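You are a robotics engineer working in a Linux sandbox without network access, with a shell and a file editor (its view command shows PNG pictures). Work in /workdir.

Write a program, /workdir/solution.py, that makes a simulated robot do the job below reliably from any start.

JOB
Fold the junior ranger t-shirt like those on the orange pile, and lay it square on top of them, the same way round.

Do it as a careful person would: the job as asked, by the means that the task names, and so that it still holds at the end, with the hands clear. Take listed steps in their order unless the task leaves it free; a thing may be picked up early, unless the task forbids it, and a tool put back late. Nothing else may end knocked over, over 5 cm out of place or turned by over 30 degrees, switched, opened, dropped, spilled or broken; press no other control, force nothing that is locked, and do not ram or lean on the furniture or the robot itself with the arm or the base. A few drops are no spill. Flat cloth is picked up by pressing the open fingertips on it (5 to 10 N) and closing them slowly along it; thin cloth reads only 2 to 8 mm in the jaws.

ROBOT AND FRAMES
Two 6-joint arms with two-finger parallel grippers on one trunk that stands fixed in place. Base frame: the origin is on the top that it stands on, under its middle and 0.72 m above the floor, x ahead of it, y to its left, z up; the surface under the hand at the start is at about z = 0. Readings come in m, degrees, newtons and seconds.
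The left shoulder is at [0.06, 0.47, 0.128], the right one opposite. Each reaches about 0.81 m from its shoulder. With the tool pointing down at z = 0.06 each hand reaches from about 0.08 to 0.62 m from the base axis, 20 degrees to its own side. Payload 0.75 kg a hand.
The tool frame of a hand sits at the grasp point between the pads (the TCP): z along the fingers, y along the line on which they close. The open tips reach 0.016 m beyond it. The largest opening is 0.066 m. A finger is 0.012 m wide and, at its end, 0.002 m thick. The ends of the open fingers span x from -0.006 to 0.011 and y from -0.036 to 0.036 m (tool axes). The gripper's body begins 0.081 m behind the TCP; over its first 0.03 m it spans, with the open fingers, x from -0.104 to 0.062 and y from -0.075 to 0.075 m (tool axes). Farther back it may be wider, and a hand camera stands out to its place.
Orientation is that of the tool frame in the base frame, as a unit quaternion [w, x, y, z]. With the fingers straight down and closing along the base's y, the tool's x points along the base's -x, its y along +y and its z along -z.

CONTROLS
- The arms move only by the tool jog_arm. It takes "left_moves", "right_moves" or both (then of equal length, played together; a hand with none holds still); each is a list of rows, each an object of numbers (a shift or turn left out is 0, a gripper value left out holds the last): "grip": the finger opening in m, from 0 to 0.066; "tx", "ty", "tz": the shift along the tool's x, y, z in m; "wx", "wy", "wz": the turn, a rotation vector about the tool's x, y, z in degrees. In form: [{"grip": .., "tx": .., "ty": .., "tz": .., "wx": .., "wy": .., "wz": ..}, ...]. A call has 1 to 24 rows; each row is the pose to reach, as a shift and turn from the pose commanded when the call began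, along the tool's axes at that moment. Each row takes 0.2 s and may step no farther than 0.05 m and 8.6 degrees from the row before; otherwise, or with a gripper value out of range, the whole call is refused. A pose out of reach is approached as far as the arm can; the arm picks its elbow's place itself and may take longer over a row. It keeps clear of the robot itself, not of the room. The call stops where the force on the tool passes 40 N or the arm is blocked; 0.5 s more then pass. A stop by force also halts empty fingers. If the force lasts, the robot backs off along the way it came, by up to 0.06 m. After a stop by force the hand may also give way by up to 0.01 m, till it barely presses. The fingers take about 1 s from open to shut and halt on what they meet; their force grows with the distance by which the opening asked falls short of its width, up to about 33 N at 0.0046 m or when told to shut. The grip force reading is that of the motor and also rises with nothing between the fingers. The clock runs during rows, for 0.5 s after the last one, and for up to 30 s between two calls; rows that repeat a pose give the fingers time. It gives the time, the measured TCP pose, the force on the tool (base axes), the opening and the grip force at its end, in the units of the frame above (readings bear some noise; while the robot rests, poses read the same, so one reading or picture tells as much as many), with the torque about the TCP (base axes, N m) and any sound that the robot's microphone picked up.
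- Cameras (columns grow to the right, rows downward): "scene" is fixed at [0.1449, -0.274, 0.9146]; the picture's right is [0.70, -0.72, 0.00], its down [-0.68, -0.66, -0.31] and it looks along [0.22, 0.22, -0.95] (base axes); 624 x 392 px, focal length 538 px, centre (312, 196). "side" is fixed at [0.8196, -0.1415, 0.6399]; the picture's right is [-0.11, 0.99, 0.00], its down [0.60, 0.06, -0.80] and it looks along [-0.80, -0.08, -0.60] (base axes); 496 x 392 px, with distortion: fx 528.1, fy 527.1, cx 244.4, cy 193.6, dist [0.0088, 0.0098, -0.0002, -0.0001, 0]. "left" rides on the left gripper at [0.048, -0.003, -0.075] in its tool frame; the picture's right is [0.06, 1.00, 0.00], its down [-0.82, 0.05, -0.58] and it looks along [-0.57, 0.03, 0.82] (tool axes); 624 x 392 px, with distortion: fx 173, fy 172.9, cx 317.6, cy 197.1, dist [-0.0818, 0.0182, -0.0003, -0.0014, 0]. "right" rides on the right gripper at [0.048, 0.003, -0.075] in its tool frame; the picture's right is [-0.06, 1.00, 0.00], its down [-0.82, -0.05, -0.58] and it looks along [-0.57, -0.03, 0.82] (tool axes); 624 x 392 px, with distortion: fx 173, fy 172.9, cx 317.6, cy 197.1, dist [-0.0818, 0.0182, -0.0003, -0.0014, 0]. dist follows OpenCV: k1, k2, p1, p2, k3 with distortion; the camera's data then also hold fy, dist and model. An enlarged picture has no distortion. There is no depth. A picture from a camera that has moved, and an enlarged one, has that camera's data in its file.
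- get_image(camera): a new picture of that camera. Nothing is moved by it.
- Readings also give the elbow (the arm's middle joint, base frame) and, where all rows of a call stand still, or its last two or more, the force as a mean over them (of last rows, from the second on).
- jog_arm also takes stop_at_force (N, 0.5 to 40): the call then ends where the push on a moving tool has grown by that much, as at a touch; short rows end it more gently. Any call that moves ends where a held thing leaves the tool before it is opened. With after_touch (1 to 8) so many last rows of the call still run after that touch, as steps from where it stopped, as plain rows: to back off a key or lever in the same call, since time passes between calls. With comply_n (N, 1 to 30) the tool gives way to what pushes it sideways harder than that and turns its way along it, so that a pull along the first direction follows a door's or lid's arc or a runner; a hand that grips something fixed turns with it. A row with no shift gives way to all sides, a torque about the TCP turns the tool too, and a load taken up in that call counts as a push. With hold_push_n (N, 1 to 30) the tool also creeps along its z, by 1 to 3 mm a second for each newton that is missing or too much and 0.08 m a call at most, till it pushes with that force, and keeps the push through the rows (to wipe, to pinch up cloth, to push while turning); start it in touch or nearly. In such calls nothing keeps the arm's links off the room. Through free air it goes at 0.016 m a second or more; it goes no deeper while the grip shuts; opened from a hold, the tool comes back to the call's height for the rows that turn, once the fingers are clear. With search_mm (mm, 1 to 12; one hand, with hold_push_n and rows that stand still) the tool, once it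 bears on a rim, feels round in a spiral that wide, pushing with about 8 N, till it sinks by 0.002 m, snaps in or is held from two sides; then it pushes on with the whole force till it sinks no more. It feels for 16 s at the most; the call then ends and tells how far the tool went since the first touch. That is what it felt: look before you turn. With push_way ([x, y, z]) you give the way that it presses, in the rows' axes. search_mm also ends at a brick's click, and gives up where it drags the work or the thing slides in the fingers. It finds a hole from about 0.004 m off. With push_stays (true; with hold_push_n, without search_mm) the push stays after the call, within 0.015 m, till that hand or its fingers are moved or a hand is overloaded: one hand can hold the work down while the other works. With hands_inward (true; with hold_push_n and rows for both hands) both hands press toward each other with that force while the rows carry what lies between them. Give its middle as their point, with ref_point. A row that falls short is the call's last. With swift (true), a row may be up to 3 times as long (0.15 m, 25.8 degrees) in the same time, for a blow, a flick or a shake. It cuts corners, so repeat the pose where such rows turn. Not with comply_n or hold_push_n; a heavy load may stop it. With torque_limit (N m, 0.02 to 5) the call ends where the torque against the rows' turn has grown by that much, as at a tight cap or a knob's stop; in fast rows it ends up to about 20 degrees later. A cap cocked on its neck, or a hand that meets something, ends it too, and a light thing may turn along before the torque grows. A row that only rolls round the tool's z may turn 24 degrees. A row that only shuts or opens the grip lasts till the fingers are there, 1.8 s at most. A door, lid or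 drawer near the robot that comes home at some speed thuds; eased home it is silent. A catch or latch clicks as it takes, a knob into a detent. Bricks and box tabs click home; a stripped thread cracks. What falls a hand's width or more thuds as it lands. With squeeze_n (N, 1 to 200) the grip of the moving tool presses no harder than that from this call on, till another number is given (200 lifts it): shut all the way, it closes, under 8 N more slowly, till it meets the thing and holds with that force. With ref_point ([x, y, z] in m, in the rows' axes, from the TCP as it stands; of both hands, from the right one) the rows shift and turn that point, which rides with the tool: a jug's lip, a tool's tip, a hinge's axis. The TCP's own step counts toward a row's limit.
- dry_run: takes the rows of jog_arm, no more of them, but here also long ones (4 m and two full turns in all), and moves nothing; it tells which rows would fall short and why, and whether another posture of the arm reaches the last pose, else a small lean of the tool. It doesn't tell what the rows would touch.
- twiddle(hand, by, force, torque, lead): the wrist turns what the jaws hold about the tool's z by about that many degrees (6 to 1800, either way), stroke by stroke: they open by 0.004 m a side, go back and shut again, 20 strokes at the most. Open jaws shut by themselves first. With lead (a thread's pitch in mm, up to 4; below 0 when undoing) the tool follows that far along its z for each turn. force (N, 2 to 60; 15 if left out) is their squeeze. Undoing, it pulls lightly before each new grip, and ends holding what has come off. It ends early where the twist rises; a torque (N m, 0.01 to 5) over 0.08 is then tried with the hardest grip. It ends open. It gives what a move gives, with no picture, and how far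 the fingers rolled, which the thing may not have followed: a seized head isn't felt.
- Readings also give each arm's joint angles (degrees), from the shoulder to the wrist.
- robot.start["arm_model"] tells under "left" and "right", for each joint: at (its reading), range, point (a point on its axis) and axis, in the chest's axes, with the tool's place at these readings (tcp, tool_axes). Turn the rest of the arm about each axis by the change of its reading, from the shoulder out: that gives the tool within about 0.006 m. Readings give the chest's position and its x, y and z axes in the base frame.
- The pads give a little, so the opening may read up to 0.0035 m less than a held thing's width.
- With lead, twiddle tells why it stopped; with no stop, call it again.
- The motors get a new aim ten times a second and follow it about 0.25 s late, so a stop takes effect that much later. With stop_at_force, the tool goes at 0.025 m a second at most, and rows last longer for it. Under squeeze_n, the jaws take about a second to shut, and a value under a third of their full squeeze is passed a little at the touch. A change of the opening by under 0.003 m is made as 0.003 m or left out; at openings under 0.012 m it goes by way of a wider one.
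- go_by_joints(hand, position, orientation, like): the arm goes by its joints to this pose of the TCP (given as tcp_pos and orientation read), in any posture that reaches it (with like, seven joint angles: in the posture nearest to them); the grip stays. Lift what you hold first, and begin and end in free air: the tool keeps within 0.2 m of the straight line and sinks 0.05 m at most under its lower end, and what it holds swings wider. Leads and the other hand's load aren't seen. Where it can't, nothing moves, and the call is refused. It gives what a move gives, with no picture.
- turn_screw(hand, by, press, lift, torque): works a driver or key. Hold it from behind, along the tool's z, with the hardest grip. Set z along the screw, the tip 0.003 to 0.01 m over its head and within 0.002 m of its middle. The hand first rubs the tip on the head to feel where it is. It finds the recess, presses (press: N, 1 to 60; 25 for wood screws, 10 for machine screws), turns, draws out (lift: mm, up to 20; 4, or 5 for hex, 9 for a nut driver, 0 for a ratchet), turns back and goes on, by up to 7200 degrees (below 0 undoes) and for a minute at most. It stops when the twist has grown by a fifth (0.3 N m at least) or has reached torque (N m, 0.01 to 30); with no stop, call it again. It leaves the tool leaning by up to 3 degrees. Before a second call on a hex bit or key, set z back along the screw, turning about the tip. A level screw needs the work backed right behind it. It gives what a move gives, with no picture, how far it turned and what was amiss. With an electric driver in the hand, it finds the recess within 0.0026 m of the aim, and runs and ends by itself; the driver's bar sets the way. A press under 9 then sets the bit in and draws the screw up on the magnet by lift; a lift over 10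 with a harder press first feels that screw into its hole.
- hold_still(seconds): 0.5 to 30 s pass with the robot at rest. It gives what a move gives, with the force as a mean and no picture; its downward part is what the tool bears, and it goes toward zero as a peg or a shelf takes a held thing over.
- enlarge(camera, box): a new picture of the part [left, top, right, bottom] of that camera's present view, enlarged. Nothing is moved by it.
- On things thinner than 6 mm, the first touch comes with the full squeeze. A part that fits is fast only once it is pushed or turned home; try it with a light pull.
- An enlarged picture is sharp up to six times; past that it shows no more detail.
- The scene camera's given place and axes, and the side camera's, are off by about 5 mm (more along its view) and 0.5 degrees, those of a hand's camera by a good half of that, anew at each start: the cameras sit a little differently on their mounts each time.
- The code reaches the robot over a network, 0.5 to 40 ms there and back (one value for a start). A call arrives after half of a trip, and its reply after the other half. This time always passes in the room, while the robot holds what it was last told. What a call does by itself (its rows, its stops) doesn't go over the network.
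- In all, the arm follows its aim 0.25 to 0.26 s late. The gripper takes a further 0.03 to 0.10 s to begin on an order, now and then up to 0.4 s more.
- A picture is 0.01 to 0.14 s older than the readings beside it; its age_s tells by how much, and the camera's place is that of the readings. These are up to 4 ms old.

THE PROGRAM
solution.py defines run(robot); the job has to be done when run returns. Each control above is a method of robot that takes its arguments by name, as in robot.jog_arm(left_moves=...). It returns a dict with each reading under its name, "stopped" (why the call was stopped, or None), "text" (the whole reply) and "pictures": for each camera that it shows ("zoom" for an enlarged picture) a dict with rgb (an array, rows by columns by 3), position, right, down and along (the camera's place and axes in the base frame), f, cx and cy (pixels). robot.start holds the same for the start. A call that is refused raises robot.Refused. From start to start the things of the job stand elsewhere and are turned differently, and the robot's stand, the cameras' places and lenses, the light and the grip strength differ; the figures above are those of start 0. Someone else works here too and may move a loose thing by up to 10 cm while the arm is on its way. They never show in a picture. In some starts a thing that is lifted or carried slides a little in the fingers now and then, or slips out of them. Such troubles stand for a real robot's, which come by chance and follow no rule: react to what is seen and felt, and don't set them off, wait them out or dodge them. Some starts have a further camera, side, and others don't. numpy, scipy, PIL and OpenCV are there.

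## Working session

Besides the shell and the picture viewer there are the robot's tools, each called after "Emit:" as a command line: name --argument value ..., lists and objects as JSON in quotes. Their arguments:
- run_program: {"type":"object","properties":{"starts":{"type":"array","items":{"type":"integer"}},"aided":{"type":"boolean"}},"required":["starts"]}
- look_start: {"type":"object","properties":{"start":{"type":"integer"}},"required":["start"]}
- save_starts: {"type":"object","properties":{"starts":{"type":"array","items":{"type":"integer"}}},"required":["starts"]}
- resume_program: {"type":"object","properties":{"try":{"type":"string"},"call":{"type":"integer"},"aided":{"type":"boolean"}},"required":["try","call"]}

Start 0 reads:
clock: 0.0
left_tcp_pos: [0.3501, 0.0391, 0.2045]
left_orientation: [-0.005, 0.003, 1.0, 0.007]
left_force: [1.2, -1.5, 1.2]
left_moment: [0.08, 0.0, 0.01]
left_width: 0.066
left_finger_force: 0.0
left_joint angles: [56.0, 38.5, 0.0, 36.3, 0.1, 106.2, 55.7]
left_elbow: [0.1899, 0.2759, 0.326]
right_tcp_pos: [0.428, -0.3989, 0.248]
right_orientation: [-0.008, 0.0, 1.0, -0.003]
right_force: [-0.1, 0.2, -0.3]
right_moment: [0.02, -0.04, 0.02]
right_width: 0.066
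right_finger_force: 0.1
right_joint angles: [11.0, 3.8, 0.0, 81.7, -0.1, 95.6, 10.9]
right_elbow: [0.1378, -0.455, 0.4229]
chest position: [0.0, -0.0, 0.1281]
chest axes: [[1.0, 0.0, 0.0], [0.0, 1.0, 0.0], [0.0, 0.0, 1.0]]
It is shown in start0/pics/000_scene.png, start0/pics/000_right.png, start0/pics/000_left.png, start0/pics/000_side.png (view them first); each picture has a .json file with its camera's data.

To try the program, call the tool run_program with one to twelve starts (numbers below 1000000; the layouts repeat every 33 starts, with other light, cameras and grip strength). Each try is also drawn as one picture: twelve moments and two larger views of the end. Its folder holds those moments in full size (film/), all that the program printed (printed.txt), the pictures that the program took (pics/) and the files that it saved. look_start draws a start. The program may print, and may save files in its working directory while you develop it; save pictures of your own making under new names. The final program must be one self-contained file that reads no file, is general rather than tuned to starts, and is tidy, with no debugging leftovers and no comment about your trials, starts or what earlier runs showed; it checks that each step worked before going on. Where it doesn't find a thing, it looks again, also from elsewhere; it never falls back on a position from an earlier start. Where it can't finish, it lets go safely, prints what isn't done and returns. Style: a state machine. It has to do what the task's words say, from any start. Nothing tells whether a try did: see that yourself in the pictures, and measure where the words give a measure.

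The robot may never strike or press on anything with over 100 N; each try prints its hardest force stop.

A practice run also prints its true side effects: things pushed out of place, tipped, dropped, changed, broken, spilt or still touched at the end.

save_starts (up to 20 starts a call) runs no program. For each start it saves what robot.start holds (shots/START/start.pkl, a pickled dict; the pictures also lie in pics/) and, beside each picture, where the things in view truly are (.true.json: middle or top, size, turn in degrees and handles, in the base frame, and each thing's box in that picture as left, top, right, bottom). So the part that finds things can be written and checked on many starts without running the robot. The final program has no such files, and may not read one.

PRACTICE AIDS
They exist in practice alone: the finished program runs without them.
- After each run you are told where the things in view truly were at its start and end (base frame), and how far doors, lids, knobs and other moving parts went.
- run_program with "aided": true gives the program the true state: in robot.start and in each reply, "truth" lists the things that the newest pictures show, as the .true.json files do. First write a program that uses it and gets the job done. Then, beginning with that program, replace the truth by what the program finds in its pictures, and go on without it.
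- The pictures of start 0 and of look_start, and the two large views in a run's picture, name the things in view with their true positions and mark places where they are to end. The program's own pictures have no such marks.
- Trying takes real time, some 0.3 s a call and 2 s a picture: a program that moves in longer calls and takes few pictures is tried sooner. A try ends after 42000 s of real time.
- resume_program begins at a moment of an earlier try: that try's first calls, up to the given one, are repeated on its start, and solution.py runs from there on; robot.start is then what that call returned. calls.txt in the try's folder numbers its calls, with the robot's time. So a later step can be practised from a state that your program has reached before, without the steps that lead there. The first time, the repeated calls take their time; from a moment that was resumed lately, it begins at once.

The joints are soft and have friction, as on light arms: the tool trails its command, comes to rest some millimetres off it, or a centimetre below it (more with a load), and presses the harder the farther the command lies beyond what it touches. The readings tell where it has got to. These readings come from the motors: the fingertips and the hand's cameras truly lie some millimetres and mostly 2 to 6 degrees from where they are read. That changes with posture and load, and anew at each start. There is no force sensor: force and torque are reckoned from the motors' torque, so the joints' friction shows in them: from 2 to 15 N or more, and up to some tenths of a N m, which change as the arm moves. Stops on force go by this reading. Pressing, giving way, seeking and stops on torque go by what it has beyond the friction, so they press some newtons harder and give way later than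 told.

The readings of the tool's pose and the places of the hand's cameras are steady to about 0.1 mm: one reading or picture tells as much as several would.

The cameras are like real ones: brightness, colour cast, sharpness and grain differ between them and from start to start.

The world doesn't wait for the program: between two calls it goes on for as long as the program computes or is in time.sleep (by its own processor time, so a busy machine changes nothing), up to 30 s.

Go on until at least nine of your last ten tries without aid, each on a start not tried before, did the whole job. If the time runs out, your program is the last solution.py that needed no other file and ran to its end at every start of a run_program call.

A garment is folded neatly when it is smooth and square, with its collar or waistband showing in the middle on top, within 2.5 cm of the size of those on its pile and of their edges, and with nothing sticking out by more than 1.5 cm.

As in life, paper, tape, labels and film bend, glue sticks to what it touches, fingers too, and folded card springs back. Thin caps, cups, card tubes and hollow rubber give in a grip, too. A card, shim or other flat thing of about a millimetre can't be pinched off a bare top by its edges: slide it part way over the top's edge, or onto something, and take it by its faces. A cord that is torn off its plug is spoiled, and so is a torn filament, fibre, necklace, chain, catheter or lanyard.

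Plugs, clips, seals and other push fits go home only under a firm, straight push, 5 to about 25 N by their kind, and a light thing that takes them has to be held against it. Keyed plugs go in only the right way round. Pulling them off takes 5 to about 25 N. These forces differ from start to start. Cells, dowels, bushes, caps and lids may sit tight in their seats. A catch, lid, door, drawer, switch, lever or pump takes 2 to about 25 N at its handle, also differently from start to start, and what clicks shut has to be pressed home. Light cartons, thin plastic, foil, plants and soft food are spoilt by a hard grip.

```bash
cd /workdir; ls -laR . | head -50; cat start0/pics/*.json; nproc; free -g; python3 -c "import numpy, scipy, cv2, PIL; print(numpy.__version__, scipy.__version__, cv2.__version__, PIL.__version__)"; python3 --version
```

```text
.:
total 16
drwxr-xr-x  4 agent agent 4096 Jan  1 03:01 .
drwxr-xr-x 22 root  root  4096 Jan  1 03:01 ..
drwxr-xr-x  2 agent agent 4096 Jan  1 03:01 pics
drwxr-xr-x  3 agent agent 4096 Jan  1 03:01 start0

./pics:
total 8
drwxr-xr-x 2 agent agent 4096 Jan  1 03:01 .
drwxr-xr-x 4 agent agent 4096 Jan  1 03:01 ..

./start0:
total 12
drwxr-xr-x 3 agent agent 4096 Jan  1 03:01 .
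drwxr-xr-x 4 agent agent 4096 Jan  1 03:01 ..
drwxr-xr-x 2 agent agent 4096 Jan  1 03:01 pics

./start0/pics:
total 1260
drwxr-xr-x 2 agent agent   4096 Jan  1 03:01 .
drwxr-xr-x 3 agent agent   4096 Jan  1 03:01 ..
-rw-r--r-- 1 agent agent    277 Jan  1  1970 000_left.json
-rw-r--r-- 1 agent agent 310505 Jan  1  1970 000_left.png
-rw-r--r-- 1 agent agent    278 Jan  1  1970 000_right.json
-rw-r--r-- 1 agent agent 354019 Jan  1  1970 000_right.png
-rw-r--r-- 1 agent agent    196 Jan  1  1970 000_scene.json
-rw-r--r-- 1 agent agent 341612 Jan  1  1970 000_scene.png
-rw-r--r-- 1 agent agent    278 Jan  1  1970 000_side.json
-rw-r--r-- 1 agent agent 253467 Jan  1  1970 000_side.png
{"position": [0.3035, 0.0355, 0.2807], "right": [-0.0528, 0.9985, 0.0155], "down": [0.8233, 0.0347, 0.5666], "along": [0.5652, 0.0428, -0.8238], "f": 173.0, "cx": 317.6, "cy": 197.1, "fy": 172.9, "dist": [-0.0818, 0.0182, -0.0003, -0.0014, 0], "model": "radial", "age_s": 0.02}{"position": [0.3817, -0.3957, 0.3236], "right": [0.0615, 0.9981, -0.0051], "down": [0.8262, -0.048, 0.5613], "along": [0.56, -0.0388, -0.8276], "f": 173.0, "cx": 317.6, "cy": 197.1, "fy": 172.9, "dist": [-0.0818, 0.0182, -0.0003, -0.0014, 0], "model": "radial", "age_s": 0.022}{"position": [0.1449, -0.274, 0.9146], "right": [0.6981, -0.716, 0.0], "down": [-0.6799, -0.6629, -0.3137], "along": [0.2246, 0.219, -0.9495], "f": 538.5, "cx": 312.0, "cy": 196.0, "age_s": 0.064}{"position": [0.8196, -0.1415, 0.6399], "right": [-0.1059, 0.9944, 0.0], "down": [0.5952, 0.0634, -0.8011], "along": [-0.7966, -0.0849, -0.5986], "f": 528.1, "cx": 244.4, "cy": 193.6, "fy": 527.1, "dist": [0.0088, 0.0098, -0.0002, -0.0001, 0], "model": "radial", "age_s": 0.076}2
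               total        used        free      shared  buff/cache   available
Mem:               3           0           3           0           0           3
Swap:              0           0           0
2.3.5 1.16.1 4.12.0 12.3.0
Python 3.13.15
```

View /workdir/start0/pics/000_scene.png

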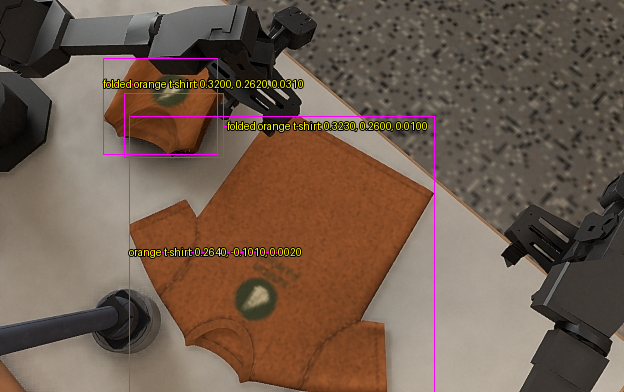

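View /workdir/start0/pics/000_side.png

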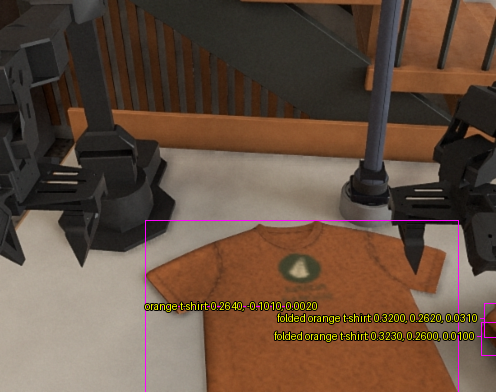

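View /workdir/start0/pics/000_left.png

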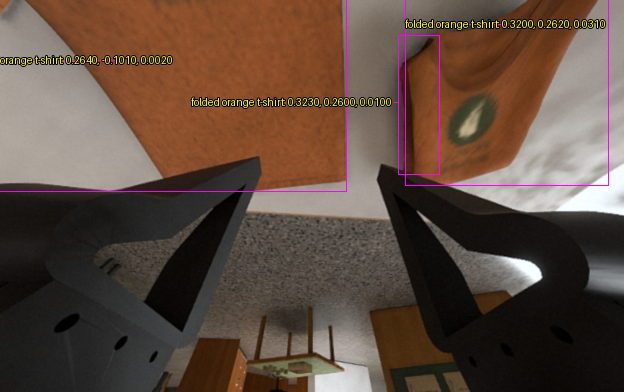

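View /workdir/start0/pics/000_right.png

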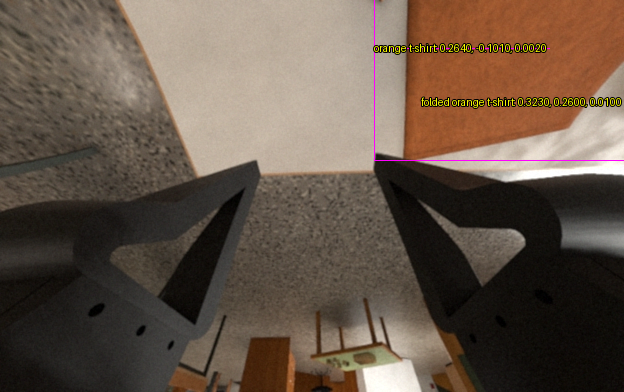

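Emit:
save_starts --starts '[0,1,2,3,4,5,6,7,8,9,10,11,12,13,14,15,16,17,18,19]'

```text
shots/0: start.pkl, pics/000_scene.true.json, pics/000_right.true.json, pics/000_left.true.json, pics/000_side.true.json
shots/1: start.pkl, pics/000_scene.true.json, pics/000_right.true.json, pics/000_left.true.json, pics/000_side.true.json
shots/2: start.pkl, pics/000_scene.true.json, pics/000_right.true.json, pics/000_left.true.json, pics/000_side.true.json
shots/3: start.pkl, pics/000_scene.true.json, pics/000_right.true.json, pics/000_left.true.json, pics/000_side.true.json
shots/4: start.pkl, pics/000_scene.true.json, pics/000_right.true.json, pics/000_left.true.json, pics/000_side.true.json
shots/5: start.pkl, pics/000_scene.true.json, pics/000_right.true.json, pics/000_left.true.json, pics/000_side.true.json
shots/6: start.pkl, pics/000_scene.true.json, pics/000_right.true.json, pics/000_left.true.json, pics/000_side.true.json
shots/7: start.pkl, pics/000_scene.true.json, pics/000_right.true.json, pics/000_left.true.json, pics/000_side.true.json
shots/8: start.pkl, pics/000_scene.true.json, pics/000_right.true.json, pics/000_left.true.json, pics/000_side.true.json
shots/9: start.pkl, pics/000_scene.true.json, pics/000_right.true.json, pics/000_left.true.json, pics/000_side.true.json
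shots/10: start.pkl, pics/000_scene.true.json, pics/000_right.true.json, pics/000_left.true.json, pics/000_side.true.json
shots/11: start.pkl, pics/000_scene.true.json, pics/000_right.true.json, pics/000_left.true.json, pics/000_side.true.json
shots/12: start.pkl, pics/000_scene.true.json, pics/000_right.true.json, pics/000_left.true.json, pics/000_side.true.json
shots/13: start.pkl, pics/000_scene.true.json, pics/000_right.true.json, pics/000_left.true.json, pics/000_side.true.json
shots/14: start.pkl, pics/000_scene.true.json, pics/000_right.true.json, pics/000_left.true.json, pics/000_side.true.json
shots/15: start.pkl, pics/000_scene.true.json, pics/000_right.true.json, pics/000_left.true.json, pics/000_side.true.json
shots/16: start.pkl, pics/000_scene.true.json, pics/000_right.true.json, pics/000_left.true.json, pics/000_side.true.json
shots/17: start.pkl, pics/000_scene.true.json, pics/000_right.true.json, pics/000_left.true.json, pics/000_side.true.json
shots/18: start.pkl, pics/000_scene.true.json, pics/000_right.true.json, pics/000_left.true.json, pics/000_side.true.json
shots/19: start.pkl, pics/000_scene.true.json, pics/000_right.true.json, pics/000_left.true.json, pics/000_side.true.json
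```

Emit:
look_start --start 1

```text
clock: 0.0
left_tcp_pos: [0.3525, 0.0232, 0.2077]
left_orientation: [-0.002, 0.003, 1.0, 0.003]
left_force: [0.7, -1.7, 1.1]
left_moment: [0.03, 0.0, 0.03]
left_width: 0.066
left_finger_force: 0.0
left_joint angles: [56.8, 46.6, 0.0, 20.6, 0.0, 113.2, 56.4]
left_elbow: [0.2022, 0.2531, 0.2911]
right_tcp_pos: [0.304, -0.3475, 0.2853]
right_orientation: [-0.004, 0.0, 1.0, -0.003]
right_force: [-0.1, -0.3, 0.1]
right_moment: [0.03, -0.01, 0.0]
right_width: 0.066
right_finger_force: 0.0
right_joint angles: [26.7, -15.0, 0.0, 95.1, 0.0, 100.6, 26.6]
right_elbow: [0.0419, -0.479, 0.433]
chest position: [0.0002, 0.0, 0.1279]
chest axes: [[1.0, 0.0, 0.0], [0.0, 1.0, 0.0], [0.0, 0.0, 1.0]]
pictures: runs/002_start1/pics/000_scene.png, runs/002_start1/pics/000_right.png, runs/002_start1/pics/000_left.png, runs/002_start1/pics/000_side.png
```

Emit:
save_starts --starts '[20,21,22,23,24,25,26,27,28,29,30,31,32,33,34,35]'

```text
shots/20: start.pkl, pics/000_scene.true.json, pics/000_right.true.json, pics/000_left.true.json, pics/000_side.true.json
shots/21: start.pkl, pics/000_scene.true.json, pics/000_right.true.json, pics/000_left.true.json, pics/000_side.true.json
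shots/22: start.pkl, pics/000_scene.true.json, pics/000_right.true.json, pics/000_left.true.json, pics/000_side.true.json
shots/23: start.pkl, pics/000_scene.true.json, pics/000_right.true.json, pics/000_left.true.json, pics/000_side.true.json
shots/24: start.pkl, pics/000_scene.true.json, pics/000_right.true.json, pics/000_left.true.json, pics/000_side.true.json
shots/25: start.pkl, pics/000_scene.true.json, pics/000_right.true.json, pics/000_left.true.json, pics/000_side.true.json
shots/26: start.pkl, pics/000_scene.true.json, pics/000_right.true.json, pics/000_left.true.json, pics/000_side.true.json
shots/27: start.pkl, pics/000_scene.true.json, pics/000_right.true.json, pics/000_left.true.json, pics/000_side.true.json
shots/28: start.pkl, pics/000_scene.true.json, pics/000_right.true.json, pics/000_left.true.json, pics/000_side.true.json
shots/29: start.pkl, pics/000_scene.true.json, pics/000_right.true.json, pics/000_left.true.json, pics/000_side.true.json
shots/30: start.pkl, pics/000_scene.true.json, pics/000_right.true.json, pics/000_left.true.json, pics/000_side.true.json
shots/31: start.pkl, pics/000_scene.true.json, pics/000_right.true.json, pics/000_left.true.json, pics/000_side.true.json
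shots/32: start.pkl, pics/000_scene.true.json, pics/000_right.true.json, pics/000_left.true.json, pics/000_side.true.json
shots/33: start.pkl, pics/000_scene.true.json, pics/000_right.true.json, pics/000_left.true.json, pics/000_side.true.json
shots/34: start.pkl, pics/000_scene.true.json, pics/000_right.true.json, pics/000_left.true.json, pics/000_side.true.json
shots/35: start.pkl, pics/000_scene.true.json, pics/000_right.true.json, pics/000_left.true.json, pics/000_side.true.json
```

```bash
cd /workdir; cat shots/0/pics/000_scene.true.json; echo; python3 -c "
import pickle, pprint
d=pickle.load(open('shots/0/start.pkl','rb'))
for k,v in d.items():
    if k=='pictures':
        for c,p in v.items():
            print(c,{kk:(vv if kk!='rgb' else vv.shape) for kk,vv in p.items()})
    else:
        print(k, v)
"
```

```text
{"time_s": 0.0, "things": [{"name": "orange t-shirt", "centre": [0.264, -0.101, 0.002], "corners": [[0.456, 0.11, 0.002], [0.099, 0.122, 0.003], [0.204, -0.372, 0.003], [0.525, -0.216, 0.002]], "top_z": 0.008, "own_corners": [[0.525, -0.216, 0.002], [0.456, 0.11, 0.002], [0.099, 0.122, 0.003], [0.204, -0.372, 0.003]], "lies_open": 1.0, "neck": [0.066, -0.143, 0.002], "box": [129, 116, 434, 392]}, {"name": "folded orange t-shirt", "centre": [0.32, 0.262, 0.031], "size": [0.189, 0.229, 0.021], "yaw": 113.0, "tilt": 0, "foot_top_z": [0.021, 0.042], "box": [103, 58, 217, 154]}, {"name": "folded orange t-shirt", "centre": [0.323, 0.26, 0.01], "size": [0.189, 0.229, 0.021], "yaw": 110.0, "tilt": 0, "foot_top_z": [-0.002, 0.022], "box": [124, 93, 223, 157]}]}
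stopped None
text clock: 0.0
left_tcp_pos: [0.3501, 0.0391, 0.2045]
left_orientation: [-0.005, 0.003, 1.0, 0.007]
left_force: [1.2, -1.5, 1.2]
left_moment: [0.08, 0.0, 0.01]
left_width: 0.066
left_finger_force: 0.0
left_joint angles: [56.0, 38.5, 0.0, 36.3, 0.1, 106.2, 55.7]
left_elbow: [0.1899, 0.2759, 0.326]
right_tcp_pos: [0.428, -0.3989, 0.248]
right_orientation: [-0.008, 0.0, 1.0, -0.003]
right_force: [-0.1, 0.2, -0.3]
right_moment: [0.02, -0.04, 0.02]
right_width: 0.066
right_finger_force: 0.1
right_joint angles: [11.0, 3.8, 0.0, 81.7, -0.1, 95.6, 10.9]
right_elbow: [0.1378, -0.455, 0.4229]
chest position: [0.0, -0.0, 0.1281]
chest axes: [[1.0, 0.0, 0.0], [0.0, 1.0, 0.0], [0.0, 0.0, 1.0]]
clock 0.0
left_tcp_pos [0.3501, 0.0391, 0.2045]
left_orientation [-0.005, 0.003, 1.0, 0.007]
left_force [1.2, -1.5, 1.2]
left_moment [0.08, 0.0, 0.01]
left_width 0.066
left_finger_force 0.0
left_joint angles [56.0, 38.5, 0.0, 36.3, 0.1, 106.2, 55.7]
left_elbow [0.1899, 0.2759, 0.326]
right_tcp_pos [0.428, -0.3989, 0.248]
right_orientation [-0.008, 0.0, 1.0, -0.003]
right_force [-0.1, 0.2, -0.3]
right_moment [0.02, -0.04, 0.02]
right_width 0.066
right_finger_force 0.1
right_joint angles [11.0, 3.8, 0.0, 81.7, -0.1, 95.6, 10.9]
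right_elbow [0.1378, -0.455, 0.4229]
chest position [0.0, -0.0, 0.1281]
chest axes [[1.0, 0.0, 0.0], [0.0, 1.0, 0.0], [0.0, 0.0, 1.0]]
scene {'position': array([ 0.1449, -0.274 ,  0.9146]), 'right': array([ 0.6981, -0.716 ,  0.    ]), 'down': array([-0.6799, -0.6629, -0.3137]), 'along': array([ 0.2246,  0.219 , -0.9495]), 'f': 538.5, 'cx': 312.0, 'cy': 196.0, 'age_s': 0.064, 'rgb': (392, 624, 3)}
right {'position': array([ 0.3817, -0.3957,  0.3236]), 'right': array([ 0.0615,  0.9981, -0.0051]), 'down': array([ 0.8262, -0.048 ,  0.5613]), 'along': array([ 0.56  , -0.0388, -0.8276]), 'f': 173.0, 'cx': 317.6, 'cy': 197.1, 'fy': 172.9, 'dist': array([-0.0818,  0.0182, -0.0003, -0.0014,  0.    ]), 'model': 'radial', 'age_s': 0.022, 'rgb': (392, 624, 3)}
left {'position': array([0.3035, 0.0355, 0.2807]), 'right': array([-0.0528,  0.9985,  0.0155]), 'down': array([0.8233, 0.0347, 0.5666]), 'along': array([ 0.5652,  0.0428, -0.8238]), 'f': 173.0, 'cx': 317.6, 'cy': 197.1, 'fy': 172.9, 'dist': array([-0.0818,  0.0182, -0.0003, -0.0014,  0.    ]), 'model': 'radial', 'age_s': 0.02, 'rgb': (392, 624, 3)}
side {'position': array([ 0.8196, -0.1415,  0.6399]), 'right': array([-0.1059,  0.9944,  0.    ]), 'down': array([ 0.5952,  0.0634, -0.8011]), 'along': array([-0.7966, -0.0849, -0.5986]), 'f': 528.1, 'cx': 244.4, 'cy': 193.6, 'fy': 527.1, 'dist': array([ 0.0088,  0.0098, -0.0002, -0.0001,  0.    ]), 'model': 'radial', 'age_s': 0.076, 'rgb': (392, 496, 3)}
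arm_model {'left': {'at': [56.05, 38.53, 0.0, 36.27, 0.06, 106.2, 55.7], 'range': [[-175.0, 175.0], [-104.0, 70.0], [0.0, 0.0], [2.0, 178.0], [-175.0, 175.0], [-105.0, 126.0], [-175.0, 175.0]], 'point': [[0.06, 0.47, -0.048], [0.06, 0.47, 0.0], [0.06, 0.47, 0.0], [0.1904, 0.2763, 0.1976], [0.2982, 0.1162, 0.25], [0.3521, 0.0362, 0.2763], [0.351, 0.0377, 0.1715]], 'axis': [[0.0, 0.0, -1.0], [0.8295, 0.5585, 0.0], [0.0, 0.0, 0.0], [0.8295, 0.5585, 0.0], [-0.539, 0.8005, -0.2622], [0.8297, 0.5583, -0.001], [0.0106, -0.0139, 0.9998]], 'slides': [False, False, False, False, False, False, False], 'tcp': [0.35, 0.039, 0.0765], 'tool_axes': [[-0.9999, 0.0054, 0.0099], [0.0056, 0.9999, 0.0139], [-0.0098, 0.0139, -0.9999]]}, 'right': {'at': [11.01, 3.75, 0.0, 81.66, -0.11, 95.57, 10.94], 'range': [[-175.0, 175.0], [-104.0, 70.0], [0.0, 0.0], [2.0, 178.0], [-175.0, 175.0], [-105.0, 126.0], [-175.0, 175.0]], 'point': [[0.06, -0.47, -0.048], [0.06, -0.47, 0.0], [0.06, -0.47, 0.0], [0.1376, -0.4549, 0.2955], [0.3333, -0.4168, 0.3115], [0.4312, -0.3978, 0.3195], [0.4294, -0.3984, 0.2148]], 'axis': [[0.0, 0.0, 1.0], [-0.1909, 0.9816, 0.0], [0.0, 0.0, 0.0], [-0.1909, 0.9816, 0.0], [0.9785, 0.1903, 0.08], [-0.1908, 0.9816, -0.0019], [-0.0165, -0.0051, -0.9999]], 'slides': [False, False, False, False, False, False, False], 'tcp': [0.4279, -0.3988, 0.1198], 'tool_axes': [[-0.9999, -0.0001, 0.0157], [-0.0002, 1.0, -0.0051], [-0.0157, -0.0051, -0.9999]]}}
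```

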